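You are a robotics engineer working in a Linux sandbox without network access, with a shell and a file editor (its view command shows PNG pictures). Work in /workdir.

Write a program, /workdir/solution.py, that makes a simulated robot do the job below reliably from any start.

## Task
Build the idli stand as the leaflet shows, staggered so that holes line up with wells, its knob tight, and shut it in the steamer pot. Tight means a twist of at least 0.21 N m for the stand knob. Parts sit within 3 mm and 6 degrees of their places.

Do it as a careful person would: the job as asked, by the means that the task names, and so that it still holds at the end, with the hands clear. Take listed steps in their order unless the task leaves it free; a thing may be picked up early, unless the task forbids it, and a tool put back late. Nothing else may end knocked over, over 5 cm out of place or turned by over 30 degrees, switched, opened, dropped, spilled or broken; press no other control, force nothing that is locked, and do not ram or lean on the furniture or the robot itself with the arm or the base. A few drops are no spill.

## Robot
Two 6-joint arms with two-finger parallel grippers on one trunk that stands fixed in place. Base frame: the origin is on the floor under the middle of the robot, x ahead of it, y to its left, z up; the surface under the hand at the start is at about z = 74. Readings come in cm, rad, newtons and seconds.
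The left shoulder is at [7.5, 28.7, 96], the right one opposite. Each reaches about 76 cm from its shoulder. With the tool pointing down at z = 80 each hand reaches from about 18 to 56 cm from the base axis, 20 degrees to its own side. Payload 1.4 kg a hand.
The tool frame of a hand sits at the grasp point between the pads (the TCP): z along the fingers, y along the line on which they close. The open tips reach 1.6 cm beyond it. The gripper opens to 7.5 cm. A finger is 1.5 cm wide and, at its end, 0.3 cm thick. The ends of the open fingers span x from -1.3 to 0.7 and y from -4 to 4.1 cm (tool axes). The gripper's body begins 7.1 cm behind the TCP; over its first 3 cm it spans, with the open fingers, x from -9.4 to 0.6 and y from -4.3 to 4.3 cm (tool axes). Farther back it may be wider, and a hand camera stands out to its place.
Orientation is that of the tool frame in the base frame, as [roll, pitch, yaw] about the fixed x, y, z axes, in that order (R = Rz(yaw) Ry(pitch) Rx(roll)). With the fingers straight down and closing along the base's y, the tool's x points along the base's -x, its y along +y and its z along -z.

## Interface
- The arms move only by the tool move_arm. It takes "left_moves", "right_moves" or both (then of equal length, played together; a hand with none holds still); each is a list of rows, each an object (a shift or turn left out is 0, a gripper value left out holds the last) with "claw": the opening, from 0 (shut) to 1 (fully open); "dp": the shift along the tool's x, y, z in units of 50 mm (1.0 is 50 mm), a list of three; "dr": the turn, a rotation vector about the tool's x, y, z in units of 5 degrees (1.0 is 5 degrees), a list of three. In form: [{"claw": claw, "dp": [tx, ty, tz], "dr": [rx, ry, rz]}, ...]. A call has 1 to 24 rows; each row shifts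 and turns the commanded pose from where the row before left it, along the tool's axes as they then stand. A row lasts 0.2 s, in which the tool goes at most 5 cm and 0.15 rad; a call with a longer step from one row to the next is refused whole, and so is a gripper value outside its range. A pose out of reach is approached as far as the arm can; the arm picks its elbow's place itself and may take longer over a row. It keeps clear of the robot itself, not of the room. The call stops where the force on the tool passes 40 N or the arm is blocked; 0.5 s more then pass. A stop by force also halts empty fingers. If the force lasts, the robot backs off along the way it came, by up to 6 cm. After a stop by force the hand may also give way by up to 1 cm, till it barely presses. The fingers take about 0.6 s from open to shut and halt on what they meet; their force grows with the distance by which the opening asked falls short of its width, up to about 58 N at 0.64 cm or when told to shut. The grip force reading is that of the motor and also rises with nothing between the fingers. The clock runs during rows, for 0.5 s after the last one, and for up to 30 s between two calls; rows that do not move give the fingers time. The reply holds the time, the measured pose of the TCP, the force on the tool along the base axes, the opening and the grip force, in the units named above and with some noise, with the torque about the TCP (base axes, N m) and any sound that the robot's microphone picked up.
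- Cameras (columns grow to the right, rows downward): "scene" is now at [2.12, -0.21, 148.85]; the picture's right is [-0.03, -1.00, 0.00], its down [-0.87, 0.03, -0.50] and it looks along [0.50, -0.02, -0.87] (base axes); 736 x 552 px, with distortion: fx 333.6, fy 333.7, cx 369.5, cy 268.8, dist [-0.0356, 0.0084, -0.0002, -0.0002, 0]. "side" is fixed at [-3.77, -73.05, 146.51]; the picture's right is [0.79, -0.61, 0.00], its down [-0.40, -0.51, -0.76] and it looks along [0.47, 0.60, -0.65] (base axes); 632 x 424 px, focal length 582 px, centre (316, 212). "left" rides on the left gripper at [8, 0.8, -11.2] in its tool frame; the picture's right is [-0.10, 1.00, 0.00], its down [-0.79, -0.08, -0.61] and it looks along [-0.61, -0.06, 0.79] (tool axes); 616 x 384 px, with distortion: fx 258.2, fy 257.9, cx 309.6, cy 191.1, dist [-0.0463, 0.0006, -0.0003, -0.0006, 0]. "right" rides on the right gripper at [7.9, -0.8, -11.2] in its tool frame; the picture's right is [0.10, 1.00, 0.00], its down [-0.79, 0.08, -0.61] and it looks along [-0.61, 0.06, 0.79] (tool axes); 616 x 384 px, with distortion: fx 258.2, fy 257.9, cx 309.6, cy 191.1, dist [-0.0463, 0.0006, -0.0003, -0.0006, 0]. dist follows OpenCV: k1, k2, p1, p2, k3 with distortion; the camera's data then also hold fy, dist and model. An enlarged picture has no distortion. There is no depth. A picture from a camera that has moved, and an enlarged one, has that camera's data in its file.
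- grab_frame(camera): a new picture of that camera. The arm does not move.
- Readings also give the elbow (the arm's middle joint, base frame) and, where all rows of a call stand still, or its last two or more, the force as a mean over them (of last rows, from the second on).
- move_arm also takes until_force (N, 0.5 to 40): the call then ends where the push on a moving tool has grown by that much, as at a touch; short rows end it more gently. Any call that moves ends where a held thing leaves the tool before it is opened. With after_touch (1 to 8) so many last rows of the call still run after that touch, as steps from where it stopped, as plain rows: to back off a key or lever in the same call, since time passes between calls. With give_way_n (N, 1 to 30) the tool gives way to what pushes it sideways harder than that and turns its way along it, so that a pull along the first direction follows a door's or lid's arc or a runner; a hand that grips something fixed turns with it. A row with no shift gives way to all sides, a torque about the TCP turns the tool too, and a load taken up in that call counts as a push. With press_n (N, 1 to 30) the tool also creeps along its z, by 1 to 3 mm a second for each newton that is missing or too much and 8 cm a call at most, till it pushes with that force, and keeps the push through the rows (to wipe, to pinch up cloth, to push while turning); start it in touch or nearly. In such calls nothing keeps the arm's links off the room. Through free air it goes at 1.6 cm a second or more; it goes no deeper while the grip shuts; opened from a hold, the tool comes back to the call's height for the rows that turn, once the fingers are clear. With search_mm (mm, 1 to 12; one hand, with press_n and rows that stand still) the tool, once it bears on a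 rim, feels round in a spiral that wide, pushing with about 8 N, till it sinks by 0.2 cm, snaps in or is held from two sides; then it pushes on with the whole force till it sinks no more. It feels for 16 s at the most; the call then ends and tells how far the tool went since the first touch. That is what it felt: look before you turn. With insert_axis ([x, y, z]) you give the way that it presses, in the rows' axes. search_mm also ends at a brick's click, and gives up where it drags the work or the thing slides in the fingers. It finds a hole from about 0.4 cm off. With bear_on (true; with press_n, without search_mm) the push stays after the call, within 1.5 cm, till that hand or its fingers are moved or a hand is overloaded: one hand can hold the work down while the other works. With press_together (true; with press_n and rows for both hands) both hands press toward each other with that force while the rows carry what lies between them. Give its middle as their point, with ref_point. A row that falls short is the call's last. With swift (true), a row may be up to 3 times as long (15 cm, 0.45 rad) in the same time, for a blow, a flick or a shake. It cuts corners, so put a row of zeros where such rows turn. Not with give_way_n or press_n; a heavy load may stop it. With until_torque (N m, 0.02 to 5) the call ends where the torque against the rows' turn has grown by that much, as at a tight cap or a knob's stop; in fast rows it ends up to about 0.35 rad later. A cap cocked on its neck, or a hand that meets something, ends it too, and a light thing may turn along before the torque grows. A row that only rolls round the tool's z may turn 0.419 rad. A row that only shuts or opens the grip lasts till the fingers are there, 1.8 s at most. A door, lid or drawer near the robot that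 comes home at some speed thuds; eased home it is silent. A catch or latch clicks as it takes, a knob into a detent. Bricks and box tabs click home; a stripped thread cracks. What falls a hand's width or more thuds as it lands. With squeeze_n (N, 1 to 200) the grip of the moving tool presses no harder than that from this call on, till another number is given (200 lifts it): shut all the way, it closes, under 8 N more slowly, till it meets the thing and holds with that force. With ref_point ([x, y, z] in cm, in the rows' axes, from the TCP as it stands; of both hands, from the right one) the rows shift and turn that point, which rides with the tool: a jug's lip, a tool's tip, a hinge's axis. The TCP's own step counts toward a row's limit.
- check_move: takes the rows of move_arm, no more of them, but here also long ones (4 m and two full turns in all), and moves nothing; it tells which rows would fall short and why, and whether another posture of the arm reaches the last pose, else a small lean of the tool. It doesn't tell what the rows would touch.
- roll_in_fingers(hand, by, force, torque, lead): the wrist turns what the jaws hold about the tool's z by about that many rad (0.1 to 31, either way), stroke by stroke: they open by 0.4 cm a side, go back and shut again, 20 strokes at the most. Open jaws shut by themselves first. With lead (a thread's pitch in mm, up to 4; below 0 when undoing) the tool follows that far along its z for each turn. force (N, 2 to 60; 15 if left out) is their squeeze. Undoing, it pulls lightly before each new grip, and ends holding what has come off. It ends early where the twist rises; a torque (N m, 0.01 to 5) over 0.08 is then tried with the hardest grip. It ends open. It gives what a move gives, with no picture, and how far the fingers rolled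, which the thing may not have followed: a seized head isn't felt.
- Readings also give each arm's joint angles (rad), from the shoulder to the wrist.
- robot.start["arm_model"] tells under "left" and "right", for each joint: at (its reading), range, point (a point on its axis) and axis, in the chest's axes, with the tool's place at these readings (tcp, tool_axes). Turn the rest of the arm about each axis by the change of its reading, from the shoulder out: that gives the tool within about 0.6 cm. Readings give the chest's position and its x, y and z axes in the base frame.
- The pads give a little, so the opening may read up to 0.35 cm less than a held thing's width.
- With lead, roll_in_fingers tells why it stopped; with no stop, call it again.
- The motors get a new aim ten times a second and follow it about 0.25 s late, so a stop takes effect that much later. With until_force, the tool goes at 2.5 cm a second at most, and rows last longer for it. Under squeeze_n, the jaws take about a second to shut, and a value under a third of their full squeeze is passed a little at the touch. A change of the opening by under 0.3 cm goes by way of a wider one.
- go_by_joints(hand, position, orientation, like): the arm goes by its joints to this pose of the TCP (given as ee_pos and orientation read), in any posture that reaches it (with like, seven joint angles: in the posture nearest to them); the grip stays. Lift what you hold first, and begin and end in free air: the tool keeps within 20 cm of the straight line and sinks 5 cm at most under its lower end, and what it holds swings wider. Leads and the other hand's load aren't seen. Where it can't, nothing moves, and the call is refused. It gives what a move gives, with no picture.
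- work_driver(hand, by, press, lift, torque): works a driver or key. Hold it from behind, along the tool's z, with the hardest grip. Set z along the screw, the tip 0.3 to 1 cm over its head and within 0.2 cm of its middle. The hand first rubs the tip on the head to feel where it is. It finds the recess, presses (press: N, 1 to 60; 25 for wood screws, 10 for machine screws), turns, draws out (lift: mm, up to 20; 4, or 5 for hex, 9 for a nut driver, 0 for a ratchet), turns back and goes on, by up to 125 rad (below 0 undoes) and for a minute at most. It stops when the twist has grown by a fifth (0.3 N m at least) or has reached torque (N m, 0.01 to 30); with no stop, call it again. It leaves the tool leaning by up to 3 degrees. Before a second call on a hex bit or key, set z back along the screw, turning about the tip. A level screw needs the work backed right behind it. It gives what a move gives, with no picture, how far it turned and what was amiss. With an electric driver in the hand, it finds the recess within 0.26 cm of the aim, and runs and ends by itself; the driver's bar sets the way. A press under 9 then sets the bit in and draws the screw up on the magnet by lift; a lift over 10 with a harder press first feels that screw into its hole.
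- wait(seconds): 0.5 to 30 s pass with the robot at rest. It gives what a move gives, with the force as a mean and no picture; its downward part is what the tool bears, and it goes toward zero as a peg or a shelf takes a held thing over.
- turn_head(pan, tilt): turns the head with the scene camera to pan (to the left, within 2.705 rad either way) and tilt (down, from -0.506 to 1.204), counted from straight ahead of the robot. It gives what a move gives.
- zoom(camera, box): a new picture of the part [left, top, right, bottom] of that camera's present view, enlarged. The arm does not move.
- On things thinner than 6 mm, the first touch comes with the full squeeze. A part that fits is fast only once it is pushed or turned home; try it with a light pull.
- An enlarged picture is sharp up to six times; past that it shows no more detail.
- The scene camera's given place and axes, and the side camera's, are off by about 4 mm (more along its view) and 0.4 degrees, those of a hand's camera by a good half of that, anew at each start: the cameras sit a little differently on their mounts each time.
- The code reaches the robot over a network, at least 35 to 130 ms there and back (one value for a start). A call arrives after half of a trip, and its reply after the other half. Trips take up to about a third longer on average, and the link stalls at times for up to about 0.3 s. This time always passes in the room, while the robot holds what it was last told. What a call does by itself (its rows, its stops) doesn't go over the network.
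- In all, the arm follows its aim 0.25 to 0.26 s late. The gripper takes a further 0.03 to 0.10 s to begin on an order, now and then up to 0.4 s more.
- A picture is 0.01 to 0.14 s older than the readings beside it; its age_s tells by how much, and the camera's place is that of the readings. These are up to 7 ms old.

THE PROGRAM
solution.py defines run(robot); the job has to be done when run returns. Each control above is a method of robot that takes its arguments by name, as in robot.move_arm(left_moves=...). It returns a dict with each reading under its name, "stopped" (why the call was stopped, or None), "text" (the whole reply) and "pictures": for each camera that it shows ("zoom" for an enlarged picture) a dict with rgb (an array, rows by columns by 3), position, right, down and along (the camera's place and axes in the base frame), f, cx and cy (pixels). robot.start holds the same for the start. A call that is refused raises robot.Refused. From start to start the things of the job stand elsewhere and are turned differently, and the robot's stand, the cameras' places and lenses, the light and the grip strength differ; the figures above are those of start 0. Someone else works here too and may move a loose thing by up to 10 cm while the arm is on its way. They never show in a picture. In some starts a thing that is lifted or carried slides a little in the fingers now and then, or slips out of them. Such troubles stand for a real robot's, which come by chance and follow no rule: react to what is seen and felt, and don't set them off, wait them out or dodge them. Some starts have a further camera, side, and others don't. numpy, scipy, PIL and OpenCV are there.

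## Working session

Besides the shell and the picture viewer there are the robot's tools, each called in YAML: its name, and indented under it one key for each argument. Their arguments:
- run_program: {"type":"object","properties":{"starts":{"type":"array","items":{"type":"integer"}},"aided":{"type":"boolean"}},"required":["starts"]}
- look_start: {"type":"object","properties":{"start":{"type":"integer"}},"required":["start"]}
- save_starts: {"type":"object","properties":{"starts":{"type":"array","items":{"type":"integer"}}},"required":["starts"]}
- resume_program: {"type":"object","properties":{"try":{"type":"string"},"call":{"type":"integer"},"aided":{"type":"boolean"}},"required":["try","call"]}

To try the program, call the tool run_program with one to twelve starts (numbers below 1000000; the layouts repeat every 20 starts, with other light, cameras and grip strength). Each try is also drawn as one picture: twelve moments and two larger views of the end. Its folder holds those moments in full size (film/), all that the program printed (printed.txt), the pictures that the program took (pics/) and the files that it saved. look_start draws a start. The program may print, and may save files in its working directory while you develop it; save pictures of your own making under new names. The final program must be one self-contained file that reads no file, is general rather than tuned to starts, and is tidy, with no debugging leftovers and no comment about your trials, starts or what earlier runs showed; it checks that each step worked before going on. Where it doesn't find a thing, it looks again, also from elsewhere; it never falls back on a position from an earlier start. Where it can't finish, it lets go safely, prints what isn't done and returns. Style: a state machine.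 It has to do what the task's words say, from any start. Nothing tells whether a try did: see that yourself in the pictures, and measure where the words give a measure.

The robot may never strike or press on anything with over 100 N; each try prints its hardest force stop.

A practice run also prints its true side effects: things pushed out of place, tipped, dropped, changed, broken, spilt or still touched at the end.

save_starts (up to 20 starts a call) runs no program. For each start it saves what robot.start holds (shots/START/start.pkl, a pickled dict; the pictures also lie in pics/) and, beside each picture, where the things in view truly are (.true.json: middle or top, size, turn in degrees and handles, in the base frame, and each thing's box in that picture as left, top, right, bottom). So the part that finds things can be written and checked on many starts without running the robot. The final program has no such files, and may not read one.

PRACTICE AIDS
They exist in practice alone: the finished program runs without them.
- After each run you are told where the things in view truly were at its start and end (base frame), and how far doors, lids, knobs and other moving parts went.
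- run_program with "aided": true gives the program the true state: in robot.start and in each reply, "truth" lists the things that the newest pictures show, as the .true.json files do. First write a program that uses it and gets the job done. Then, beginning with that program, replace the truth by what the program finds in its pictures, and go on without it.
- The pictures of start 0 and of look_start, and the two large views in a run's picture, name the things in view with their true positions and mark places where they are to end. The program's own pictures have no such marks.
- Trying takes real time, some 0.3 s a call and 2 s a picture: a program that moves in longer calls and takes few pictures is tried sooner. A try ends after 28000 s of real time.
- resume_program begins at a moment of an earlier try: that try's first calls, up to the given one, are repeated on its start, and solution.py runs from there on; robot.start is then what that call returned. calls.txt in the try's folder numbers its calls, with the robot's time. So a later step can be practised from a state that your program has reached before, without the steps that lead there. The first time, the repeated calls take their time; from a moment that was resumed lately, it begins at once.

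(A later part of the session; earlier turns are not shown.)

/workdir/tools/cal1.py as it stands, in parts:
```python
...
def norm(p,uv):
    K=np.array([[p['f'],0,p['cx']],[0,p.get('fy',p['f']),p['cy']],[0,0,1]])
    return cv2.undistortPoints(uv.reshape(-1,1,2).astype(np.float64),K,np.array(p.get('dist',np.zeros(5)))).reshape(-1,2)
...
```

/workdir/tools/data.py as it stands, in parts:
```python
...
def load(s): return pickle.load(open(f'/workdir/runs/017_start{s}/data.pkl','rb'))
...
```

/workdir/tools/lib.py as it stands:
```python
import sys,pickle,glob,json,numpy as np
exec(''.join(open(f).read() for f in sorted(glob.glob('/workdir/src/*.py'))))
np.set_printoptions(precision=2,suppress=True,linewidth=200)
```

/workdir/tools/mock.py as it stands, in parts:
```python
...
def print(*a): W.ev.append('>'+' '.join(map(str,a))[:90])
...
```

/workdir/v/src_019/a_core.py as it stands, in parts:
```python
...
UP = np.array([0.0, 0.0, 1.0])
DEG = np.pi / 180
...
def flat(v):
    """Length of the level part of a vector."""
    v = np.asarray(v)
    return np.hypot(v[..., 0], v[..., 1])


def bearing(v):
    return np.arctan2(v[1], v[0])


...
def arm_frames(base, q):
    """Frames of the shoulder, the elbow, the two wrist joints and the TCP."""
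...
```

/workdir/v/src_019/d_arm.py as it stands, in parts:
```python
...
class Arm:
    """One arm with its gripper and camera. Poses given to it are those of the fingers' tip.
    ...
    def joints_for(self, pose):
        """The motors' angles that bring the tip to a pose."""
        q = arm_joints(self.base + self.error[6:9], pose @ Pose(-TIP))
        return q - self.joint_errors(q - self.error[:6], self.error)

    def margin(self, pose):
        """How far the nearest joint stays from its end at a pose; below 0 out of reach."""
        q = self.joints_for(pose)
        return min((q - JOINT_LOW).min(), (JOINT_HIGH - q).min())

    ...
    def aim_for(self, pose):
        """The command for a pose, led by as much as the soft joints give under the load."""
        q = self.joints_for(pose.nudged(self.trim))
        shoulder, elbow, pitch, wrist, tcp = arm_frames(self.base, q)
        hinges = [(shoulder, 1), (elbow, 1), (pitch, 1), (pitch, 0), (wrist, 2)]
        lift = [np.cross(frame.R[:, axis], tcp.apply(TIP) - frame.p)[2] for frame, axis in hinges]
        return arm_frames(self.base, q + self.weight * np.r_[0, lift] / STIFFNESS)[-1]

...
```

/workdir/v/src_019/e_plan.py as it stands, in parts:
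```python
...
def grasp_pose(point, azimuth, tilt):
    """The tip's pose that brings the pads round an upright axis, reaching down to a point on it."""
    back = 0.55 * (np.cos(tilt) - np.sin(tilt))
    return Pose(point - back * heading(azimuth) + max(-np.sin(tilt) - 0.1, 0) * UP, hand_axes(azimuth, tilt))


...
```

```bash
cd /workdir; cat > v/x1.py <<'EOF'
exec(open('/workdir/tools/lib.py').read())
class S: pass
for n in range(20):
    r=S(); r.start=pickle.load(open(f'shots/{n}/start.pkl','rb')); arms=[Arm(r,s) for s in('left','right')]
    T={}
    for f in glob.glob(f'shots/{n}/pics/*.true.json'):
        for t in json.load(open(f))['things']: T[t['name']]=t
    st,pot=(np.r_[T[k]['centre'][:2],74] for k in('idli stand','steamer pot'))
    a=min(arms,key=lambda a:flat(st-a.base)); P=st+16.9*UP; out=[]
    for tilt in (16,25,33,40,47):
        best=0
        for ang in (180,160,150,90,75,60,45):
            if all(a.margin(grasp_pose(P,bearing(P-a.base)+k*ang*DEG,tilt*DEG))>0.14 for k in np.linspace(-.5,.5,9)): best=ang;break
        g=grasp_pose(P,bearing(P-a.base),tilt*DEG); a.weight=-10; d=np.linalg.norm(a.aim_for(g).p-arm_frames(a.base,a.joints_for(g))[-1].p); a.weight=0
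        out.append('%d:%d/%.0fN'%(tilt,best,105/d))
    print(n,'stand',st[:2],'reach',[round(flat(st-a.base)) for a in arms],'pot',pot[:2],[round(flat(pot-a.base)) for a in arms],' '.join(out))
EOF
python3 v/x1.py; for s in 47 46; do echo "#### $s"; awk '/== screw/{c++} c>=1' runs/019_start$s/log.txt | grep -E "^==|sight|  !|turn -12" | cut -c1-150 | head -48; done
```

```text
0 stand [50.1 -3.8] reach [56, 51] pot [ 54.7 -27. ] [75, 49] 16:0/26N 25:90/23N 33:90/21N 40:90/19N 47:90/18N
1 stand [ 45.  -13.8] reach [59, 42] pot [ 49.7 -37. ] [80, 44] 16:180/33N 25:180/28N 33:160/25N 40:160/23N 47:160/21N
2 stand [ 47.9 -14.3] reach [61, 45] pot [ 49.7 -37. ] [80, 44] 16:160/31N 25:160/27N 33:160/24N 40:160/22N 47:160/20N
3 stand [47.3  3.8] reach [49, 53] pot [ 64.7 -22. ] [78, 59] 16:90/27N 25:90/24N 33:150/22N 40:150/20N 47:150/19N
4 stand [44.1 -4.9] reach [52, 46] pot [ 49.7 -27. ] [72, 44] 16:160/30N 25:160/26N 33:160/23N 40:160/21N 47:160/20N
5 stand [57.  2.] reach [58, 60] pot [ 54.7 -27. ] [75, 49] 16:0/25N 25:0/21N 33:0/18N 40:75/17N 47:90/15N
6 stand [ 51.6 -13.3] reach [63, 49] pot [ 54.7 -37. ] [83, 49] 16:90/28N 25:90/24N 33:150/22N 40:150/20N 47:150/19N
7 stand [52.8 -3.6] reach [58, 54] pot [ 54.7 -27. ] [75, 49] 16:0/26N 25:60/22N 33:90/20N 40:90/18N 47:90/17N
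8 stand [39.  -7.3] reach [50, 40] pot [ 44.7 -32. ] [73, 39] 16:180/35N 25:180/30N 33:180/26N 40:160/24N 47:160/22N
9 stand [45.8 -3.8] reach [52, 48] pot [ 49.7 -27. ] [72, 44] 16:90/28N 25:150/25N 33:150/22N 40:150/21N 47:150/19N
10 stand [49.3 -1.6] reach [54, 52] pot [ 54.7 -27. ] [75, 49] 16:0/26N 25:90/23N 33:90/20N 40:90/19N 47:90/18N
11 stand [46.9 -9.9] reach [57, 46] pot [ 44.7 -37. ] [77, 39] 16:160/30N 25:160/26N 33:160/23N 40:160/21N 47:160/20N
12 stand [35.5  8.7] reach [36, 49] pot [ 54.7 -17. ] [68, 50] 16:180/39N 25:180/33N 33:180/28N 40:180/26N 47:160/23N
13 stand [48.1 -9.3] reach [58, 47] pot [ 54.7 -32. ] [79, 49] 16:150/29N 25:160/25N 33:160/23N 40:160/21N 47:160/19N
14 stand [51.   5.2] reach [51, 57] pot [ 54.7 -22. ] [71, 49] 16:0/26N 25:90/23N 33:90/21N 40:90/19N 47:90/18N
15 stand [ 39.9 -11.8] reach [54, 38] pot [ 44.7 -37. ] [77, 39] 16:180/36N 25:180/31N 33:180/27N 40:180/25N 47:160/23N
16 stand [55.5  0.4] reach [58, 58] pot [ 54.7 -22. ] [71, 49] 16:0/25N 25:0/21N 33:45/18N 40:90/17N 47:90/16N
17 stand [ 47.1 -11. ] reach [58, 45] pot [ 54.7 -37. ] [83, 49] 16:160/30N 25:160/26N 33:160/24N 40:160/22N 47:160/20N
18 stand [ 48.7 -14. ] reach [61, 46] pot [ 54.7 -37. ] [83, 49] 16:160/30N 25:160/26N 33:160/23N 40:160/21N 47:160/20N
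19 stand [47.1 -8.3] reach [56, 46] pot [ 49.7 -32. ] [76, 44] 16:150/29N 25:160/26N 33:160/23N 40:160/21N 47:160/20N
#### 47
== screw call 463 t 493 real 1696 cpu 39
    sight plate [53.13 -3.82 87.21] off [-0.05 -0.3  -0.25] ERR [-0.07 -0.32 -0.29] yaw -0 tilt 0
    sight plate [53.29 -3.8  87.14] off [ 0.16  0.02 -0.07] ERR [ 0.09 -0.3  -0.36] yaw 0 tilt 0
    sight plate [53.39 -3.76 87.36] off [0.1  0.05 0.23] ERR [-0.11 -0.36 -0.14] yaw 2 tilt 0
    sight plate [53.63 -3.96 87.48] off [ 0.24 -0.21  0.11] ERR [-0.07 -0.56 -0.02] yaw 1 tilt 0
    sight plate [54.18 -3.98 87.56] off [ 0.55 -0.02  0.09] ERR [ 0.08 -0.88  0.06] yaw -1 tilt 0
== tighten call 492 t 542 real 1820 cpu 40
    turn -12 497 [54.   -4.29 89.92] lag [ 0.12  0.16  0.94  0.72 -1.22 -0.9 ] F [-3.2 -1.8 19.2] T [ 0.03 -0.27  0.07]
    turn -12 498 [53.77 -4.18 89.91] lag [ 0.32  0.07  0.95  0.54 -1.11 -0.95] F [-3.4 -2.1 19.7] T [-0.1  -0.22  0.07]
    turn -12 499 [53.71 -3.95 89.88] lag [ 0.36 -0.14  0.98  0.2  -1.1  -1.36] F [-5.  -1.7 19.4] T [-0.28 -0.21  0.05]
    turn -12 500 [53.59 -3.76 89.89] lag [ 0.45 -0.3   0.97  0.17 -1.   -1.76] F [-5.  -0.8 20.1] T [-0.29 -0.21  0.09]
    turn -12 501 [53.51 -3.54 89.91] lag [ 0.52 -0.5   0.95  0.06 -0.84 -2.31] F [-5.  -1.  19.1] T [-0.41 -0.15  0.04]
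    turn -12 502 [53.57 -3.22 89.9 ] lag [ 0.45 -0.78  0.96  0.08 -0.83 -2.7 ] F [-9.5 -2.2 18.2] T [-0.29 -0.33  0.04]
    turn -12 503 [53.61 -2.94 89.94] lag [ 0.41 -1.02  0.92 -0.11 -0.91 -3.04] F [-7.9 -1.3 17.5] T [-0.51 -0.3   0.02]
    turn -12 504 [53.61 -2.68 89.93] lag [ 0.42 -1.25  0.93 -0.26 -0.84 -3.14] F [-10.1  -2.2  16.1] T [-0.46 -0.3   0.12]
== recover call 510 t 566 real 1911 cpu 40 the plate is not where it was
== look call 511 t 567 real 1913 cpu 40
== screw call 521 t 575 real 1938 cpu 41
== recover call 524 t 583 real 1949 cpu 41 the plate is not where it was
== look call 525 t 585 real 1951 cpu 41
== screw call 533 t 590 real 1973 cpu 42
    sight plate [54.59 -2.84 87.17] off [-0.16 -0.12 -0.29] ERR [-0.11 -0.14 -0.33] yaw 0 tilt 0
    sight plate [54.86 -2.99 87.15] off [ 0.28 -0.15 -0.02] ERR [ 0.16 -0.29 -0.35] yaw -0 tilt 0
    sight plate [55.24 -2.74 87.13] off [ 0.38  0.25 -0.02] ERR [ 0.14 -0.24 -0.37] yaw -0 tilt 0
    sight plate [55.29 -2.67 87.12] off [ 0.05  0.07 -0.01] ERR [ 0.09 -0.27 -0.38] yaw -1 tilt 0
    sight plate [55.33 -2.54 87.13] off [0.04 0.13 0.01] ERR [ 0.13 -0.24 -0.37] yaw -0 tilt 0
    sight plate [55.45 -2.4  87.12] off [ 0.12  0.14 -0.01] ERR [ 0.15 -0.2  -0.38] yaw -0 tilt 0
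    sight plate [55.73 -2.17 87.3 ] off [0.28 0.23 0.18] ERR [ 0.13 -0.47 -0.2 ] yaw -0 tilt 0
== tighten call 574 t 660 real 2143 cpu 43
    turn -12 579 [55.6  -2.31 89.42] lag [ 0.11  0.07  1.18  0.08 -0.92 -0.4 ] F [-1.8 -2.1 20.6] T [-0.06 -0.05  0.09]
    turn -12 580 [55.59 -2.18 89.43] lag [ 0.11 -0.05  1.18  0.18 -1.14 -0.63] F [-6.2 -2.8 19.5] T [-0.08 -0.2   0.05]
    turn -12 581 [55.49 -2.09 89.45] lag [ 0.2  -0.13  1.15  0.06 -0.81 -1.05] F [-1.8 -1.6 19.8] T [-0.12 -0.01  0.12]
    turn -12 582 [55.49 -1.97 89.46] lag [ 0.19 -0.24  1.15  0.11 -0.85 -1.28] F [-3.8 -1.3 21. ] T [-0.17 -0.06  0.04]
    turn -12 583 [55.46 -1.87 89.44] lag [ 0.21 -0.33  1.16  0.18 -0.63 -1.36] F [-9.3 -4.8 17.9] T [-0.04 -0.12  0.06]
    turn -12 584 [55.43 -1.7  89.44] lag [ 0.24 -0.49  1.16  0.1  -0.61 -1.66] F [-11.9  -5.9  17.4] T [-0.04 -0.14  0.05]
    turn -12 585 [55.45 -1.54 89.49] lag [ 0.22 -0.63  1.11  0.05 -0.53 -2.09] F [-5.7 -1.4 19.4] T [-0.1  -0.24 -0.02]
    turn -12 586 [55.5  -1.46 89.51] lag [ 0.17 -0.69  1.09  0.11 -0.82 -1.84] F [-8.8 -3.8 17.3] T [-0.1  -0.35  0.01]
    sight plate [56.04 -1.86 87.29] off [ 0.3   0.32 -0.01] ERR [ 0.14 -0.36 -0.21] yaw -0 tilt 0
    turn -12 601 [55.69 -2.04 89.06] lag [ 0.33  0.12  1.52  0.83 -1.93  0.26] F [-5.  -2.9 25.5] T [-0.16 -0.05  0.07]
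    turn -12 602 [55.58 -2.04 88.79] lag [ 0.42  0.13  1.8   0.6  -2.01 -0.29] F [-5.4 -2.7 25.7] T [-0.13  0.02  0.08]
    turn -12 603 [55.47 -1.9  88.66] lag [ 0.52 -0.    1.93  0.56 -1.93 -0.37] F [-5.9 -3.8 25.1] T [-0.07 -0.06  0.05]
    turn -12 604 [55.53 -1.78 88.69] lag [ 0.45 -0.11  1.9   0.5  -1.82 -0.59] F [-8.  -3.6 23.9] T [-0.04 -0.07  0.03]
    turn -12 605 [55.56 -1.69 88.8 ] lag [ 0.41 -0.19  1.78  0.45 -1.46 -0.82] F [-9.7 -4.8 25.5] T [ 0.   -0.08  0.03]
    turn -12 606 [55.59 -1.47 88.86] lag [ 0.38 -0.39  1.73  0.45 -1.47 -0.97] F [-10.9  -5.1  23.8] T [-0.01 -0.2   0.01]
    turn -12 607 [55.55 -1.32 88.86] lag [ 0.42 -0.53  1.73  0.52 -1.41 -1.44] F [-8.3 -3.4 23.6] T [-0.06 -0.23 -0.01]
    turn -12 608 [55.66 -1.17 89.24] lag [ 0.31 -0.67  1.35  0.35 -1.25 -1.35] F [-9.5 -4.4 23. ] T [-0.06 -0.39 -0.05]
    sight plate [56.43 -1.61 87.29] off [0.4  0.25 0.01] ERR [ 0.13 -0.31 -0.21] yaw 0 tilt 0
  ! 624 move_arm stopped in row 2 (right hand): the arm was blocked; the commanded pose is now the measured one ['stopped in row 2 (right hand): the a
#### 46
== screw call 383 t 404 real 1455 cpu 34
    sight plate [ 51.66 -13.7   87.06] off [-0.11 -0.24 -0.39] ERR [-0.44 -0.2  -0.44] yaw 0 tilt 0
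    sight plate [ 51.69 -13.68  87.04] off [ 0.04  0.02 -0.02] ERR [-0.41 -0.18 -0.46] yaw -0 tilt 0
    sight plate [ 51.78 -13.58  87.01] off [ 0.09  0.1  -0.02] ERR [-0.42 -0.18 -0.49] yaw -0 tilt 0
    sight plate [ 51.99 -13.51  87.04] off [0.21 0.07 0.03] ERR [-0.41 -0.21 -0.46] yaw -0 tilt 0
    sight plate [ 52.12 -13.33  87.01] off [ 0.13  0.18 -0.03] ERR [-0.38 -0.23 -0.49] yaw -0 tilt 0
    sight plate [ 52.11 -13.26  87.03] off [-0.01  0.07  0.01] ERR [-0.39 -0.16 -0.47] yaw 0 tilt 0
    sight plate [ 52.14 -13.27  87.  ] off [ 0.03 -0.01 -0.02] ERR [-0.46 -0.17 -0.5 ] yaw -0 tilt 0
    sight plate [ 52.14 -13.24  87.  ] off [ 0.    0.03 -0.  ] ERR [-0.46 -0.14 -0.5 ] yaw -0 tilt 0
    sight plate [ 52.38 -13.23  87.02] off [0.24 0.01 0.02] ERR [-0.42 -0.23 -0.48] yaw -0 tilt 0
    sight plate [ 52.67 -12.99  87.02] off [ 0.29  0.24 -0.  ] ERR [-0.43 -0.19 -0.48] yaw 0 tilt 0
== tighten call 440 t 526 real 1882 cpu 36
    turn -12 445 [ 52.44 -13.18  89.76] lag [ 0.18 -0.07  0.56  0.03 -1.07 -0.32] F [-0.1  0.1 19.8] T [-0.02 -0.35  0.07]
    turn -12 446 [ 52.42 -13.12  89.75] lag [ 0.15 -0.11  0.57 -0.05 -1.2  -0.57] F [-2.  -1.5 20.1] T [ 0.   -0.5   0.05]
    turn -12 447 [ 52.34 -13.12  89.75] lag [ 0.18 -0.09  0.57 -0.3  -0.8  -0.26] F [-2.6 -0.8 20.5] T [-0.2  -0.17  0.1 ]
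    turn -12 448 [ 52.3  -12.93  89.74] lag [ 0.18 -0.23  0.58 -0.24 -0.86 -0.57] F [-2.5 -1.8 20.3] T [-0.06 -0.24  0.16]
    turn -12 449 [ 52.24 -12.86  89.75] lag [ 0.21 -0.27  0.57 -0.32 -0.77 -0.65] F [-6.2 -2.6 18.8] T [-0.09 -0.26  0.17]
    turn -12 450 [ 52.24 -12.76  89.75] lag [ 0.18 -0.31  0.57 -0.22 -0.92 -0.88] F [-8.5 -4.  17.4] T [ 0.04 -0.38  0.15]
    turn -12 451 [ 52.25 -12.74  89.75] lag [ 0.16 -0.28  0.57 -0.38 -0.96 -1.17] F [-7.4 -3.3 17.2] T [-0.06 -0.35  0.12]
    turn -12 452 [ 52.28 -12.76  89.75] lag [ 0.13 -0.2   0.57 -0.49 -0.77 -1.13] F [-7.5 -3.  17.4] T [-0.09 -0.04  0.1 ]
    sight plate [ 52.83 -12.84  87.01] off [ 0.16  0.15 -0.01] ERR [-0.47 -0.24 -0.49] yaw -0 tilt 0
    turn -12 467 [ 52.46 -13.11  89.29] lag [ 0.32  0.01  1.02 -0.01 -1.55 -0.3 ] F [-6.5 -1.5 22.9] T [ 0.07 -0.36  0.06]
    turn -12 468 [ 52.41 -13.05  89.21] lag [ 0.31 -0.03  1.1  -0.11 -1.59 -0.84] F [-3.8 -1.9 23.9] T [-0.04 -0.45  0.12]
    turn -12 469 [ 52.34 -12.95  89.23] lag [ 0.34 -0.1   1.07 -0.12 -1.51 -0.86] F [-3.  -1.8 24.3] T [-0.01 -0.46  0.13]
    turn -12 470 [ 52.28 -12.89  89.2 ] lag [ 0.36 -0.13  1.1  -0.17 -1.33 -0.8 ] F [-3.4 -2.3 24.4] T [-0.08 -0.22  0.08]
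    turn -12 471 [ 52.27 -12.87  89.2 ] lag [ 0.34 -0.11  1.11 -0.29 -1.34 -1.  ] F [-2.9 -0.9 23.3] T [-0.14 -0.27  0.1 ]
    turn -12 472 [ 52.33 -12.66  89.16] lag [ 0.25 -0.26  1.15 -0.35 -1.2  -1.31] F [-7.  -2.4 23.6] T [-0.09 -0.29  0.09]
    turn -12 473 [ 52.29 -12.63  89.25] lag [ 0.28 -0.24  1.06 -0.39 -0.84 -1.4 ] F [-5.5 -1.6 23.9] T [-0.19 -0.05  0.1 ]
    turn -12 474 [ 52.36 -12.5   89.29] lag [ 0.21 -0.31  1.02 -0.43 -1.24 -1.54] F [-5.7 -2.5 22.7] T [ 0.   -0.27  0.1 ]
    sight plate [ 53.07 -12.76  87.  ] off [ 0.23  0.08 -0.  ] ERR [-0.43 -0.16 -0.5 ] yaw 0 tilt 0
  ! 491 move_arm stopped in row 1 (right hand): the arm was blocked; the commanded pose is now the measured one ['stopped in row 1 (right hand): the a
== recover call 491 t 591 real 2247 cpu 36 the right arm was stopped: stopped in row 1 (right hand): the arm was blocked; the commanded pose is now th
== look call 497 t 598 real 2285 cpu 36
== screw call 509 t 609 real 2318 cpu 38
    sight plate [ 53.04 -12.73  87.09] off [-0.09 -0.22 -0.37] ERR [-0.46 -0.23 -0.41] yaw 0 tilt 0
    sight plate [ 53.1  -12.78  86.99] off [ 0.06 -0.05 -0.1 ] ERR [-0.4  -0.28 -0.51] yaw 0 tilt 0
    sight plate [ 53.61 -12.66  87.13] off [0.51 0.12 0.14] ERR [-0.39 -0.36 -0.37] yaw 1 tilt 0
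    sight plate [ 53.71 -12.64  87.18] off [0.1  0.02 0.05] ERR [-0.49 -0.44 -0.32] yaw 2 tilt 0
    sight plate [ 54.39 -12.58  87.42] off [0.67 0.06 0.24] ERR [-0.41 -0.78 -0.08] yaw 1 tilt 0
== tighten call 534 t 661 real 2480 cpu 39
    turn -12 539 [ 54.46 -12.64  90.35] lag [-0.1  -0.1   0.38 -0.13 -1.14 -1.04] F [-1.1 -0.6 20.4] T [ 0.06 -0.44  0.13]
    turn -12 540 [ 54.4  -12.39  90.34] lag [-0.07 -0.34  0.38 -0.34 -0.82 -1.39] F [-6.5 -1.3 20.2] T [-0.01 -0.34  0.13]
    turn -12 541 [ 54.6  -11.7   90.28] lag [-0.31 -1.01  0.45 -1.14 -0.08 -2.14] F [-9.6 -1.7 17.4] T [-0.06 -0.39  0.18]
    turn -12 542 [ 54.96 -11.08  90.28] lag [-0.69 -1.61  0.44 -1.84  0.92 -2.84] F [-7.1  0.1 17.3] T [-0.3  -0.35  0.14]
    turn -12 543 [ 55.22 -10.71  90.27] lag [-0.98 -1.95  0.46 -2.27  1.71 -3.62] F [-7.5 -0.8 17. ] T [-0.3  -0.37  0.12]
    turn -12 544 [ 55.63 -10.42  90.29] lag [-1.39 -2.21  0.43 -2.18  2.51 -3.96] F [-2.4  1.6 16.7] T [-0.35 -0.21  0.11]
    turn -12 545 [ 55.95 -10.36  90.31] lag [-1.72 -2.24  0.41 -2.31  3.18 -4.11] F [-4.8  1.2 16. ] T [-0.54 -0.12  0.11]
    turn -12 546 [ 56.24 -10.27  90.33] lag [-2.01 -2.3   0.39 -2.24  3.53 -3.99] F [-3.7  0.7 15.2] T [-0.52 -0.15  0.09]
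```

```bash
cd /workdir; grep -H "== recover" runs/01[89]_*/log.txt | sed -E 's/ t [0-9]+ real [0-9]+ cpu [0-9]+//; s/runs\///; s/\/log.txt:== recover//' | cut -c1-150 | awk '{k=$1; $3=""; if ($0!=p) print; p=$0}' | head -60; echo; grep -c "== pick" runs/01[89]_*/log.txt | tr '\n' ' '; grep -h "track" runs/01[89]_*/log.txt | awk '{for(i=1;i<=NF;i++) if($i=="tilt" && $(i+1)>=3) print}' | head
```

```text
018_start40 call  the next part can't be found or reached
018_start42 call  the plate has slipped out of the fingers
018_start44 call  there is no place for the lid
019_start41 call  the knob doesn't get tight
019_start41 call  the right arm was stopped: out of reach
019_start43 call  the knob is not where it was
019_start43 call  the spacer doesn't go onto the rod
019_start43 call  the left arm was stopped: stopped in row 1 (left hand): the arm was blocked; the commanded pose is now the measured one
019_start43 call  the left arm was stopped: stopped in row 5 (left hand): the arm was blocked; the commanded pose is now the measured one
019_start43 call  the fingers have not closed on the knob
019_start43 call  the left arm was stopped: out of reach
019_start44 call  the right arm was stopped: stopped in row 2 (right hand): the force on the tool passed its limit at 40 N (the readings are from a
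019_start45 call  the next part can't be found or reached
019_start46 call  the right arm was stopped: stopped in row 1 (right hand): the arm was blocked; the commanded pose is now the measured one
019_start46 call  the plate is not where it was
019_start46 call  the right arm was stopped: stopped in row 5 (right hand): the arm was blocked; the commanded pose is now the measured one
019_start46 call  no hand can turn the knob
019_start47 call  the fingers have not closed on the spacer
019_start47 call  the stand is not where it was
019_start47 call  the plate is not where it was
019_start47 call  the right arm was stopped: stopped in row 2 (right hand): the arm was blocked; the commanded pose is now the measured one
019_start47 call  something holds the right arm back
019_start47 call  the next part can't be found or reached

runs/018_start40/log.txt:4 runs/018_start42/log.txt:5 runs/018_start44/log.txt:1 runs/018_start47/log.txt:4 runs/019_start41/log.txt:13 runs/019_start43/log.txt:14 runs/019_start44/log.txt:13 runs/019_start45/log.txt:8 runs/019_start46/log.txt:9 runs/019_start47/log.txt:10 
```

```bash
cd /workdir; awk '/== tighten/{c++} c>=1' runs/019_start41/log.txt | grep -vE "fit |^       |state at" | cut -c1-175 | sed -n 1,95p
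```

```text
== tighten call 422 t 492 real 1810 cpu 36
    grip 423 opening 2.81 [ 46.31 -14.34  90.22] lag [ 0.05 -0.07  0.36 -0.08 -0.49 -0.4 ] F [ 3.   1.6 -0.2] T [0.02 0.16 0.04]
    turn -12 427 [ 46.15 -14.37  90.04] lag [ 0.13 -0.05  0.54  0.12 -0.81 -0.69] F [-5.  -2.4 16.3] T [ 0.15 -0.18  0.12]
    turn -12 428 [ 46.07 -14.43  90.03] lag [ 0.13  0.02  0.55  0.09 -0.9  -0.93] F [-0.1 -0.1 17.9] T [ 0.12 -0.6   0.12]
    turn -12 429 [ 46.01 -14.45  90.02] lag [ 0.12  0.06  0.56  0.14 -0.98 -1.02] F [-3.1 -0.6 17.4] T [ 0.01 -0.61  0.09]
    turn -12 430 [ 45.9  -14.31  89.99] lag [ 0.17 -0.03  0.59  0.22 -0.81 -1.02] F [ 1.9 -0.2 19.5] T [-0.07 -0.29  0.12]
    turn -12 431 [ 45.83 -14.32  89.98] lag [ 0.17  0.02  0.6   0.29 -0.75 -0.91] F [-0.2  0.6 18.3] T [ 0.   -0.22  0.09]
    turn -12 432 [ 45.83 -14.33  90.01] lag [ 0.13  0.09  0.57  0.23 -0.82 -0.55] F [-5.1 -1.6 17.5] T [ 0.06 -0.34  0.08]
    turn -12 433 [ 45.77 -14.2   90.02] lag [ 0.16  0.03  0.56  0.3  -0.84 -0.8 ] F [-4.6 -0.1 17.3] T [-0.1  -0.44  0.05]
    turn -12 434 [ 45.73 -14.08  90.03] lag [ 0.18 -0.    0.56  0.43 -0.85 -0.66] F [-3.  -1.1 18.3] T [ 0.11 -0.35  0.08]
    grip 438 opening 4.55 [ 45.84 -13.97  90.21] lag [ 0.06 -0.12  0.37 -0.03 -0.45 -0.19] F [ 1.3  1.  -1. ] T [-0.02 -0.03  0.05]
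    turn 96 439 [ 46.3  -14.27  90.63] lag [ 0.06 -0.14 -0.05 -0.11  0.12 -0.16] F [-4.3 -1.1 -1.1] T [ 0.   -0.05 -0.03]
    sight plate [ 46.38 -14.04  87.28] off [ 0.09  0.   -0.01] ERR [ 0.18 -0.14 -0.22] yaw -0 tilt 0
    settle 441 [ 46.49 -14.34  90.59] lag [-0.03 -0.07 -0.02  0.05 -0.07 -0.16] F [-3.4 -0.8 -0.8] T [-0.01 -0.03 -0.01] trim [ 0.13 -0.12 -0.27]
    grip 442 opening 2.85 [ 46.42 -14.37  90.57] lag [ 0.03 -0.04  0.    0.02 -0.47 -0.16] F [-1.4  1.7  0.9] T [-0.06 -0.18 -0.03]
    grip 443 opening 2.85 [ 46.42 -14.35  90.57] lag [ 0.03 -0.06  0.    0.02 -0.47 -0.16] F [-2.9 -0.1  0.6] T [-0.01 -0.14 -0.03]
    turn -12 448 [ 46.14 -14.5   90.2 ] lag [ 0.24  0.08  0.37  0.13 -1.3  -0.72] F [ 1.   0.3 24.9] T [ 0.03 -0.35  0.13]
    turn -12 449 [ 46.05 -14.48  90.18] lag [ 0.25  0.07  0.4   0.07 -1.23 -0.63] F [-0.5  0.2 24.3] T [ 0.02 -0.29  0.13]
    turn -12 450 [ 46.01 -14.44  90.16] lag [ 0.21  0.05  0.42  0.21 -1.21 -0.66] F [-2.4  0.4 23.9] T [ 0.04 -0.57  0.12]
    turn -12 451 [ 45.99 -14.42  90.15] lag [ 0.17  0.08  0.43  0.06 -1.04 -0.81] F [-4.7 -2.3 24. ] T [-0.11 -0.37  0.11]
    turn -12 452 [ 45.98 -14.37  90.18] lag [ 0.12  0.07  0.4   0.28 -1.15 -0.69] F [-3.8 -0.4 23.2] T [-0.02 -0.51  0.09]
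    turn -12 453 [ 45.86 -14.34  90.14] lag [ 0.19  0.11  0.43  0.39 -1.19 -0.57] F [ 0.3 -0.3 25.4] T [-0.01 -0.29  0.06]
    turn -12 454 [ 45.82 -14.27  90.16] lag [ 0.2   0.11  0.41  0.39 -1.11 -0.8 ] F [-0.1  0.3 24.5] T [-0.04 -0.27  0.01]
    turn -12 455 [ 45.89 -14.14  90.23] lag [ 0.11  0.05  0.34  0.46 -0.84 -1.01] F [-3.6 -0.7 24.8] T [-0.1  -0.26  0.05]
    grip 460 opening 4.51 [ 46.05 -13.97  90.54] lag [-0.05 -0.11  0.04  0.11 -0.55 -0.39] F [-0.1 -1.4 -0.3] T [-0.02  0.04  0.05]
    turn 96 461 [ 46.42 -14.4   90.53] lag [ 0.03 -0.01  0.04  0.02 -0.47 -0.16] F [-4.7 -1.7 -1.5] T [ 0.02 -0.04 -0.03]
    sight plate [ 46.47 -14.02  87.28] off [0.1  0.02 0.  ] ERR [ 0.17 -0.22 -0.22] yaw -0 tilt 0
    settle 462 [ 46.47 -14.41  90.52] lag [ 0.09  0.02  0.06  0.08 -0.21 -0.12] F [-4.7 -1.7 -1.5] T [ 0.02 -0.04 -0.03] trim [ 0.13 -0.12 -0.27]
    grip 463 opening 2.85 [ 46.51 -14.31  90.5 ] lag [ 0.04 -0.08  0.08 -0.24 -0.3  -0.22] F [ 1.1 -0.5  1.4] T [ 0.04 -0.16  0.01]
    grip 464 opening 2.83 [ 46.51 -14.31  90.5 ] lag [ 0.04 -0.08  0.08 -0.24 -0.3  -0.22] F [1.2 0.1 1.2] T [ 0.05 -0.14 -0.02]
    turn -12 470 [ 46.17 -14.54  89.66] lag [ 0.3   0.15  0.92  0.32 -1.85 -0.98] F [ 1.7  0.3 28.6] T [ 0.12 -0.62  0.15]
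    turn -12 471 [ 46.04 -14.42  89.63] lag [ 0.36  0.03  0.94  0.16 -1.93 -0.8 ] F [-6.5 -2.2 27.2] T [ 0.18 -0.83  0.16]
    turn -12 472 [ 46.   -14.48  89.67] lag [ 0.32  0.11  0.91  0.08 -1.81 -0.71] F [-1.1 -0.1 29.7] T [ 0.09 -0.44  0.11]
    turn -12 473 [ 45.93 -14.43  89.65] lag [ 0.33  0.11  0.92  0.31 -1.85 -0.64] F [-2.7 -1.2 28.8] T [ 0.06 -0.51  0.12]
    turn -12 474 [ 45.87 -14.37  89.65] lag [ 0.33  0.1   0.92  0.42 -1.88 -0.73] F [-2.9 -1.1 28.4] T [ 0.06 -0.55  0.12]
    turn -12 475 [ 45.83 -14.37  89.63] lag [ 0.31  0.16  0.94  0.4  -1.78 -0.35] F [-5.  -2.1 27.9] T [ 0.09 -0.48  0.15]
    turn -12 476 [ 45.8  -14.23  89.63] lag [ 0.32  0.09  0.94  0.44 -1.76 -0.73] F [-2.8 -0.9 28.6] T [ 0.06 -0.48  0.09]
    turn -12 477 [ 45.8  -14.15  89.62] lag [ 0.3   0.09  0.96  0.39 -1.78 -0.61] F [-0.7 -0.2 29.7] T [ 0.03 -0.32  0.13]
    grip 483 opening 4.52 [ 46.07 -14.    90.42] lag [ 0.02 -0.07  0.15 -0.29 -0.48 -0.27] F [1.9 0.5 0.7] T [0.04 0.01 0.  ]
    turn 96 484 [ 46.47 -14.32  90.51] lag [ 0.08 -0.07  0.06  0.12 -0.45  0.07] F [2.8 2.6 0.4] T [-0.11  0.   -0.05]
    sight plate [ 46.6  -14.01  87.28] off [0.13 0.01 0.01] ERR [ 0.2  -0.21 -0.22] yaw 0 tilt 0
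    settle 486 [ 46.73 -14.31  90.66] lag [-0.05 -0.06 -0.07 -0.03 -0.21 -0.2 ] F [-1.9 -0.4 -1.1] T [-0.04 -0.03  0.  ] trim [ 0.25 -0.17 -0.21]
    grip 487 opening 2.81 [ 46.68 -14.34  90.65] lag [ 0.   -0.04 -0.07 -0.11 -0.39 -0.02] F [-1.7 -0.6 -0.3] T [ 0.01 -0.18  0.  ]
== recover call 487 t 578 real 2215 cpu 37 the knob doesn't get tight
    grip 488 opening 4.54 [ 46.71 -14.32  90.62] lag [-0.03 -0.06 -0.04 -0.11 -0.39 -0.02] F [-1.9 -0.6 -0.8] T [-0.01  0.01  0.  ]
== look call 488 t 579 real 2220 cpu 37
    slide 489 [ 46.67 -14.21  93.74] lag [ 0.01 -0.16  0.04 -0.12 -0.34 -0.23] F [-10.5  -3.9  -4.5] T [ 0.03 -0.06  0.04]
    scene tiers 4 top_spacer False covered False plates 0 spacers 0 knob False
== screw call 499 t 590 real 2252 cpu 38
    settle 501 [ 46.13 -13.81  93.8 ] lag [ 0.04 -0.17 -0.01  0.17  0.01  0.14] F [2.9 1.5 0.4] T [ 0.    0.03 -0.02] trim [ 0.03 -0.26  0.1 ]
    sight plate [ 46.57 -14.13  87.31] off [ 0.05 -0.29 -0.17] ERR [ 0.17 -0.33 -0.19] yaw -0 tilt 0
    slide 503 [ 46.05 -14.22  90.69] lag [ 0.17 -0.05 -0.08  0.36 -0.1   0.29] F [2.4 2.3 0.9] T [ 0.03  0.04 -0.03]
    turn 80 504 [ 46.54 -14.58  90.91] lag [ 0.11  0.08 -0.3   0.34  0.38  0.32] F [3.7 1.3 0. ] T [-0.06  0.04 -0.09]
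    sight plate [ 46.62 -14.05  87.31] off [ 0.05  0.08 -0.  ] ERR [ 0.22 -0.25 -0.19] yaw -0 tilt 0
    settle 506 [ 46.66 -14.41  90.67] lag [ 0.04 -0.01 -0.06  0.31 -0.02  0.03] F [-3.1 -0.7 -1.4] T [ 0.   -0.01  0.01] trim [ 0.11 -0.13 -0.16]
    grip 507 opening 2.83 [ 46.66 -14.32  90.71] lag [ 0.03 -0.1  -0.1   0.04 -0.08 -0.04] F [-2.5 -0.4  0.1] T [ 0.03 -0.16 -0.03]
    turn -160 508 [ 46.28 -13.64  90.69] lag [ 0.14 -0.09 -0.08  0.31 -0.31 -1.13] F [-0.1 -1.2  1.5] T [-0.11  0.21  0.09]
    grip 509 opening 4.52 [ 46.32 -13.71  90.6 ] lag [ 0.11 -0.02  0.01  0.28 -0.32 -0.44] F [-1.1  0.2  0.8] T [0.01 0.06 0.02]
    turn 160 510 [ 46.67 -14.3   90.67] lag [ 0.03 -0.12 -0.06  0.06 -0.19  0.05] F [-5.6 -2.3 -2.2] T [ 0.   -0.06 -0.07]
    sight plate [ 46.64 -14.05  87.33] off [0.02 0.01 0.02] ERR [ 0.14 -0.25 -0.17] yaw -1 tilt 0
    settle 511 [ 46.72 -14.32  90.67] lag [-0.01 -0.1  -0.03  0.16  0.08  0.09] F [-5.6 -2.3 -2.2] T [ 0.   -0.06 -0.07] trim [ 0.11 -0.13 -0.16]
    grip 512 opening 2.84 [ 46.77 -14.25  90.72] lag [-0.05 -0.17 -0.08  0.18 -0.22  0.04] F [-2.9 -0.9  0.6] T [ 0.03 -0.16 -0.01]
    turn -160 513 [ 46.43 -13.81  90.67] lag [ 0.01  0.08 -0.04  0.5  -0.19 -0.89] F [-6.4 -3.3  0. ] T [-0.13  0.09  0.06]
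    grip 514 opening 4.50 [ 46.4  -13.66  90.46] lag [ 0.05 -0.06  0.17  0.52 -0.29 -0.17] F [-1.  -1.8 -1.1] T [-0.04 -0.03  0.05]
    turn 160 515 [ 46.67 -14.2   90.74] lag [ 0.05 -0.21 -0.11  0.1  -0.18  0.16] F [-5.5 -2.  -2.3] T [-0.04 -0.05 -0.08]
    sight plate [ 46.77 -14.02  87.27] off [ 0.13  0.02 -0.06] ERR [ 0.17 -0.22 -0.23] yaw -0 tilt 0
    settle 518 [ 46.91 -14.34  90.4 ] lag [-0.07 -0.05  0.17 -0.05 -0.1  -0.33] F [3.1 1.  1.4] T [-0.06  0.02 -0.02] trim [ 0.14 -0.36 -0.33]
    grip 519 opening 2.84 [ 46.85 -14.35  90.26] lag [ 0.   -0.04  0.31 -0.16 -0.4  -0.42] F [-2.9 -0.4  0.1] T [ 0.03 -0.17  0.01]
    turn -160 520 [ 46.58 -13.76  90.29] lag [-0.01  0.06  0.27  0.01 -0.05 -0.84] F [-3.8 -1.8  1.1] T [-0.18  0.11  0.04]
    grip 521 opening 4.53 [ 46.56 -13.79  90.07] lag [ 0.01  0.09  0.5   0.11 -0.52 -0.78] F [-1.6 -0.6 -1.2] T [-0.01 -0.01  0.03]
    turn 160 522 [ 46.97 -14.29  90.52] lag [-0.13 -0.1   0.05 -0.25  0.25 -0.1 ] F [3.3 1.9 0.6] T [-0.04  0.02  0.  ]
    sight plate [ 47.03 -13.99  87.26] off [ 0.26  0.03 -0.01] ERR [ 0.13 -0.19 -0.24] yaw 0 tilt 0
    settle 525 [ 47.22 -14.31  90.57] lag [-0.12 -0.05 -0.01 -0.05 -0.16 -0.06] F [ 1.3 -0.4  0.6] T [-0.02 -0.01 -0.02] trim [ 0.1  -0.47 -0.27]
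    grip 526 opening 2.82 [ 47.11 -14.31  90.5 ] lag [-0.   -0.05  0.06 -0.   -0.37 -0.12] F [-0.2  0.1  0.2] T [ 0.03 -0.21  0.03]
    turn -160 527 [ 46.83 -13.77  90.45] lag [-0.    0.09  0.11  0.23 -0.5  -0.59] F [-10.   -3.6  -0.4] T [-0.25  0.03  0.08]
    grip 528 opening 4.53 [ 46.83 -13.7   90.4 ] lag [-0.    0.03  0.16  0.22 -0.51 -0.47] F [-0.2  0.   0.7] T [-0.04  0.02  0.04]
    turn 160 529 [ 47.14 -14.38  90.58] lag [-0.04  0.02 -0.02  0.2  -0.28  0.02] F [6.8 3.  2.3] T [-0.07  0.04 -0.04]
    sight plate [ 47.14 -13.97  87.24] off [ 0.12  0.02 -0.02] ERR [ 0.14 -0.17 -0.26] yaw 0 tilt 0
    settle 530 [ 47.2  -14.34  90.49] lag [ 0.02  0.    0.05  0.17  0.02 -0.22] F [6.8 3.  2.3] T [-0.07  0.04 -0.04] trim [ 0.1  -0.47 -0.27]
    grip 531 opening 2.85 [ 47.16 -14.26  90.49] lag [ 0.07 -0.08  0.06 -0.   -0.37 -0.18] F [4.  1.  0.9] T [-0.06  0.21  0.02]
    turn -160 532 [ 46.95 -13.7   90.44] lag [-0.    0.05  0.11  0.2  -0.59 -0.46] F [-9.1 -3.5  0.8] T [-0.26 -0.03  0.09]
    grip 533 opening 4.51 [ 46.92 -13.65  90.35] lag [ 0.03  0.01  0.2   0.22 -0.51 -0.59] F [ 0.  -0.6  0.7] T [-0.03 -0.02  0.03]
    turn 160 534 [ 47.26 -14.32  90.54] lag [-0.04 -0.02  0.01  0.1  -0.35  0.11] F [0.4 0.3 1.5] T [-0.01 -0.02 -0.02]
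    sight plate [ 47.26 -13.98  87.27] off [ 0.11 -0.01  0.02] ERR [ 0.16 -0.18 -0.23] yaw 0 tilt 0
    settle 535 [ 47.31 -14.32  90.51] lag [ 0.02 -0.02  0.05  0.17 -0.06  0.1 ] F [0.4 0.3 1.5] T [-0.01 -0.02 -0.02] trim [ 0.1  -0.47 -0.27]
    grip 536 opening 2.82 [ 47.27 -14.2   90.39] lag [ 0.06 -0.15  0.17  0.02 -0.48 -0.21] F [ 0.7  0.9 -0.2] T [ 0.03 -0.14 -0.01]
    turn -160 537 [ 47.1  -13.61  90.37] lag [-0.04 -0.04  0.2   0.13 -0.45 -0.85] F [-3.9 -1.8 -0.1] T [-0.13  0.08  0.09]
    grip 538 opening 4.51 [ 47.09 -13.6   90.19] lag [-0.03 -0.06  0.38  0.19 -0.86 -0.69] F [-2.3 -0.5 -0.7] T [-0.02 -0.02  0.04]
    turn 160 539 [ 47.35 -14.19  90.51] lag [-0.01 -0.16  0.06  0.15 -0.57 -0.07] F [-8.9 -2.2 -2.5] T [ 0.   -0.07 -0.05]
    sight plate [ 47.47 -13.93  87.27] off [0.21 0.05 0.01] ERR [ 0.17 -0.23 -0.23] yaw 0 tilt 0
    settle 540 [ 47.46 -14.29  90.53] lag [ 0.08 -0.01  0.04  0.21 -0.25 -0.  ] F [-8.9 -2.2 -2.5] T [ 0.   -0.07 -0.05] trim [ 0.1  -0.47 -0.27]
    grip 541 opening 2.79 [ 47.47 -14.19  90.54] lag [ 0.07 -0.1   0.04  0.13 -0.46 -0.03] F [-1.9 -0.3 -0.2] T [-0.01  0.1   0.03]
== tighten call 541 t 687 real 2607 cpu 39
    grip 542 opening 2.80 [ 47.45 -14.16  90.53] lag [ 0.09 -0.13  0.04  0.11 -0.36 -0.12] F [2.9 1.2 1.9] T [-0.15  0.24  0.01]
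    turn -12 546 [ 47.37 -14.27  90.34] lag [ 0.1  -0.03  0.23  0.14 -0.82 -0.96] F [ 0.1  0.3 19.9] T [-0.01 -0.06  0.1 ]
```

```bash
cd /workdir; grep -B14 "has slipped" runs/018_start42/log.txt | cut -c1-190; echo; grep -B12 "not closed on the spacer" runs/019_start47/log.txt | cut -c1-170
```

```text
    slide 97 [ 48.09 -14.07  92.88] lag [-0.07 -0.22  0.62 -0.26 -0.25  0.04] F [-1.1 -0.3 -1.9] T [ 0.07 -0.11  0.02]
== look call 97 t 113 real 261 cpu 12
    state at call 98
    scene tiers 0 top_spacer True covered False plates 4 spacers 3 knob True
== pick call 112 t 117 real 288 cpu 15
    plate [31.73  6.57 75.39] right [44.73 54.92 75.79 29.98 47.16] -> thread
    settle 115 [31.75  6.66 78.86] lag [-0.02 -0.06 -0.06  0.1   0.12  0.05] F [0.5 0.2 0.5] T [-0.02  0.   -0.03] trim [ 0.   -0.09 -0.22]
      fit holes pic 116 moved [ 0.1   0.18 -0.15] lean 0.3 yaw -37 share 12.00
    sight plate [31.83  6.75 75.24] off [ 0.1   0.18 -0.15] ERR [ 0.43  0.45 -0.16] yaw -0 tilt 0
    settle 119 [31.89  6.78 75.63] lag [-0.06 -0.    0.02 -0.17  0.24  0.  ] F [ 0.2 -0.4  1.2] T [-0.08 -0.02 -0.02] trim [ 0.19 -0.03 -0.19]
    grip 120 opening 1.64 [31.89  6.75 75.6 ] lag [-0.05  0.03  0.04 -0.29  0.05 -0.05] F [-0.9 -0.4  1. ] T [-0.01 -0.02  0.  ]
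== thread call 121 t 137 real 307 cpu 15
    slide 122 [31.64  6.6  78.1 ] lag [ 0.19  0.17  0.54  0.05 -0.55 -0.05] F [ 0.1  0.5 -2.3] T [ 0.03 -0.04  0.02]
  ! 123 move_arm stopped in row 8 (right hand): the held thing left the tool; the commanded pose is now the measured one ['stopped in row 8 (right hand): the held thing left the tool; the co
== recover call 123 t 140 real 311 cpu 15 the plate has slipped out of the fingers

    scene tiers 1 top_spacer False covered False plates 3 spacers 3 knob True
       plate [52.86 -3.67 77.52] yaw -48 lean 0.1
== pick call 147 t 154 real 523 cpu 18
    spacer [28.75 -6.55 74.2 ] right [32.69 45.93 75.3  29.98 47.  ] -> thread
    settle 149 [28.96 -6.48 78.5 ] lag [-0.21 -0.04 -0.2  -0.11  0.39 -0.13] F [-0.2  0.1  2.4] T [-0.03  0.05 -0.03] trim [0. 0. 0.]
      fit SPACER.handle pic 150 moved [ 0.11  0.06 -0.39] lean 0.2 yaw -0 share 0.87
    sight spacer [28.85 -6.49 73.81] off [ 0.11  0.06 -0.39] ERR [ 0.05  0.11 -0.19] tilt 0
    slide 151 [28.82 -6.46 76.23] lag [ 0.04 -0.01 -0.12  0.1  -0.31  0.02] F [ 1.9  1.7 -2.8] T [-0.03  0.01 -0.06]
    slide 152 [28.75 -6.43 75.36] lag [ 0.11 -0.04  0.05  0.04 -0.21  0.06] F [0.2 0.2 1.3] T [-0.06  0.05 -0.04]
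    slide 153 [28.93 -6.34 74.94] lag [-0.07 -0.12 -0.03 -0.13  0.31 -0.  ] F [-0.9 -0.3  4.6] T [-0.06  0.1  -0.05]
    settle 155 [28.81 -6.45 74.81] lag [ 0.05 -0.01  0.1   0.06  0.13  0.16] F [-0.1  0.6  0.3] T [-0.04  0.02  0.  ] trim [-0.01 -0.12 -0.12]
    grip 156 opening 0.00 [28.79 -6.48 74.81] lag [ 0.06  0.01  0.1  -0.26  0.04  0.05] F [-1.3  0.2  1. ] T [ 0.02 -0.03 -0.03]
== recover call 156 t 173 real 555 cpu 18 the fingers have not closed on the spacer
```

```bash
cd /workdir; grep -A75 "has slipped" runs/018_start42/log.txt | grep -E "^==|scene|^       [a-z]|sight|  !" | cut -c1-170; sed -n 118,126p runs/018_start42/calls.txt | cut -c1-200; ls runs/018_start42 runs/018_start42/film; cat runs/018_start42/printed.txt
```

```text
== recover call 123 t 140 real 311 cpu 15 the plate has slipped out of the fingers
== look call 124 t 141 real 312 cpu 15
    scene tiers 0 top_spacer True covered False plates 4 spacers 3 knob True
== pick call 141 t 149 real 340 cpu 18
    sight plate [49.84  5.92 75.31] off [ 0.06  0.   -0.2 ] ERR [ 0.34  0.32 -0.09] yaw -0 tilt 0
== thread call 152 t 170 real 361 cpu 18
== look call 165 t 189 real 408 cpu 18
    scene tiers 1 top_spacer False covered False plates 3 spacers 3 knob True
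       plate [ 48.08 -14.05  77.63] yaw -41 lean 0.3
== pick call 178 t 193 real 439 cpu 21
    sight spacer [ 35.75 -10.44  73.81] off [ 0.13  0.   -0.39] ERR [ 0.25  0.36 -0.19] tilt 0
== thread call 184 t 208 real 459 cpu 21
== look call 196 t 226 real 499 cpu 21
    scene tiers 1 top_spacer True covered False plates 3 spacers 2 knob True
       plate [ 48.12 -14.06  77.6 ] yaw -41 lean 0.3
== pick call 209 t 230 real 529 cpu 24
    sight plate [31.89  6.51 75.32] off [-0.04  0.21 -0.06] ERR [ 0.29  0.51 -0.08] yaw 0 tilt 0
== thread call 220 t 251 real 559 cpu 24
118 133.2 s move_arm
119 134.2 s move_arm
120 135.6 s move_arm
121 136.6 s move_arm
122 137.8 s move_arm
123 139.9 s move_arm
124 141.2 s move_arm
125 146.6 s move_arm
126 147.9 s move_arm
runs/018_start42:
calls.txt
dev.pkl
film
film.png
log.txt
pics
printed.txt
solution.py

runs/018_start42/film:
00_0s.png
01_14s.png
02_32s.png
03_49s.png
04_66s.png
05_86s.png
06_111s.png
07_134s.png
08_168s.png
09_196s.png
10_230s.png
11_261s.png
Looking again: the plate has slipped out of the fingers.
dev halt
```

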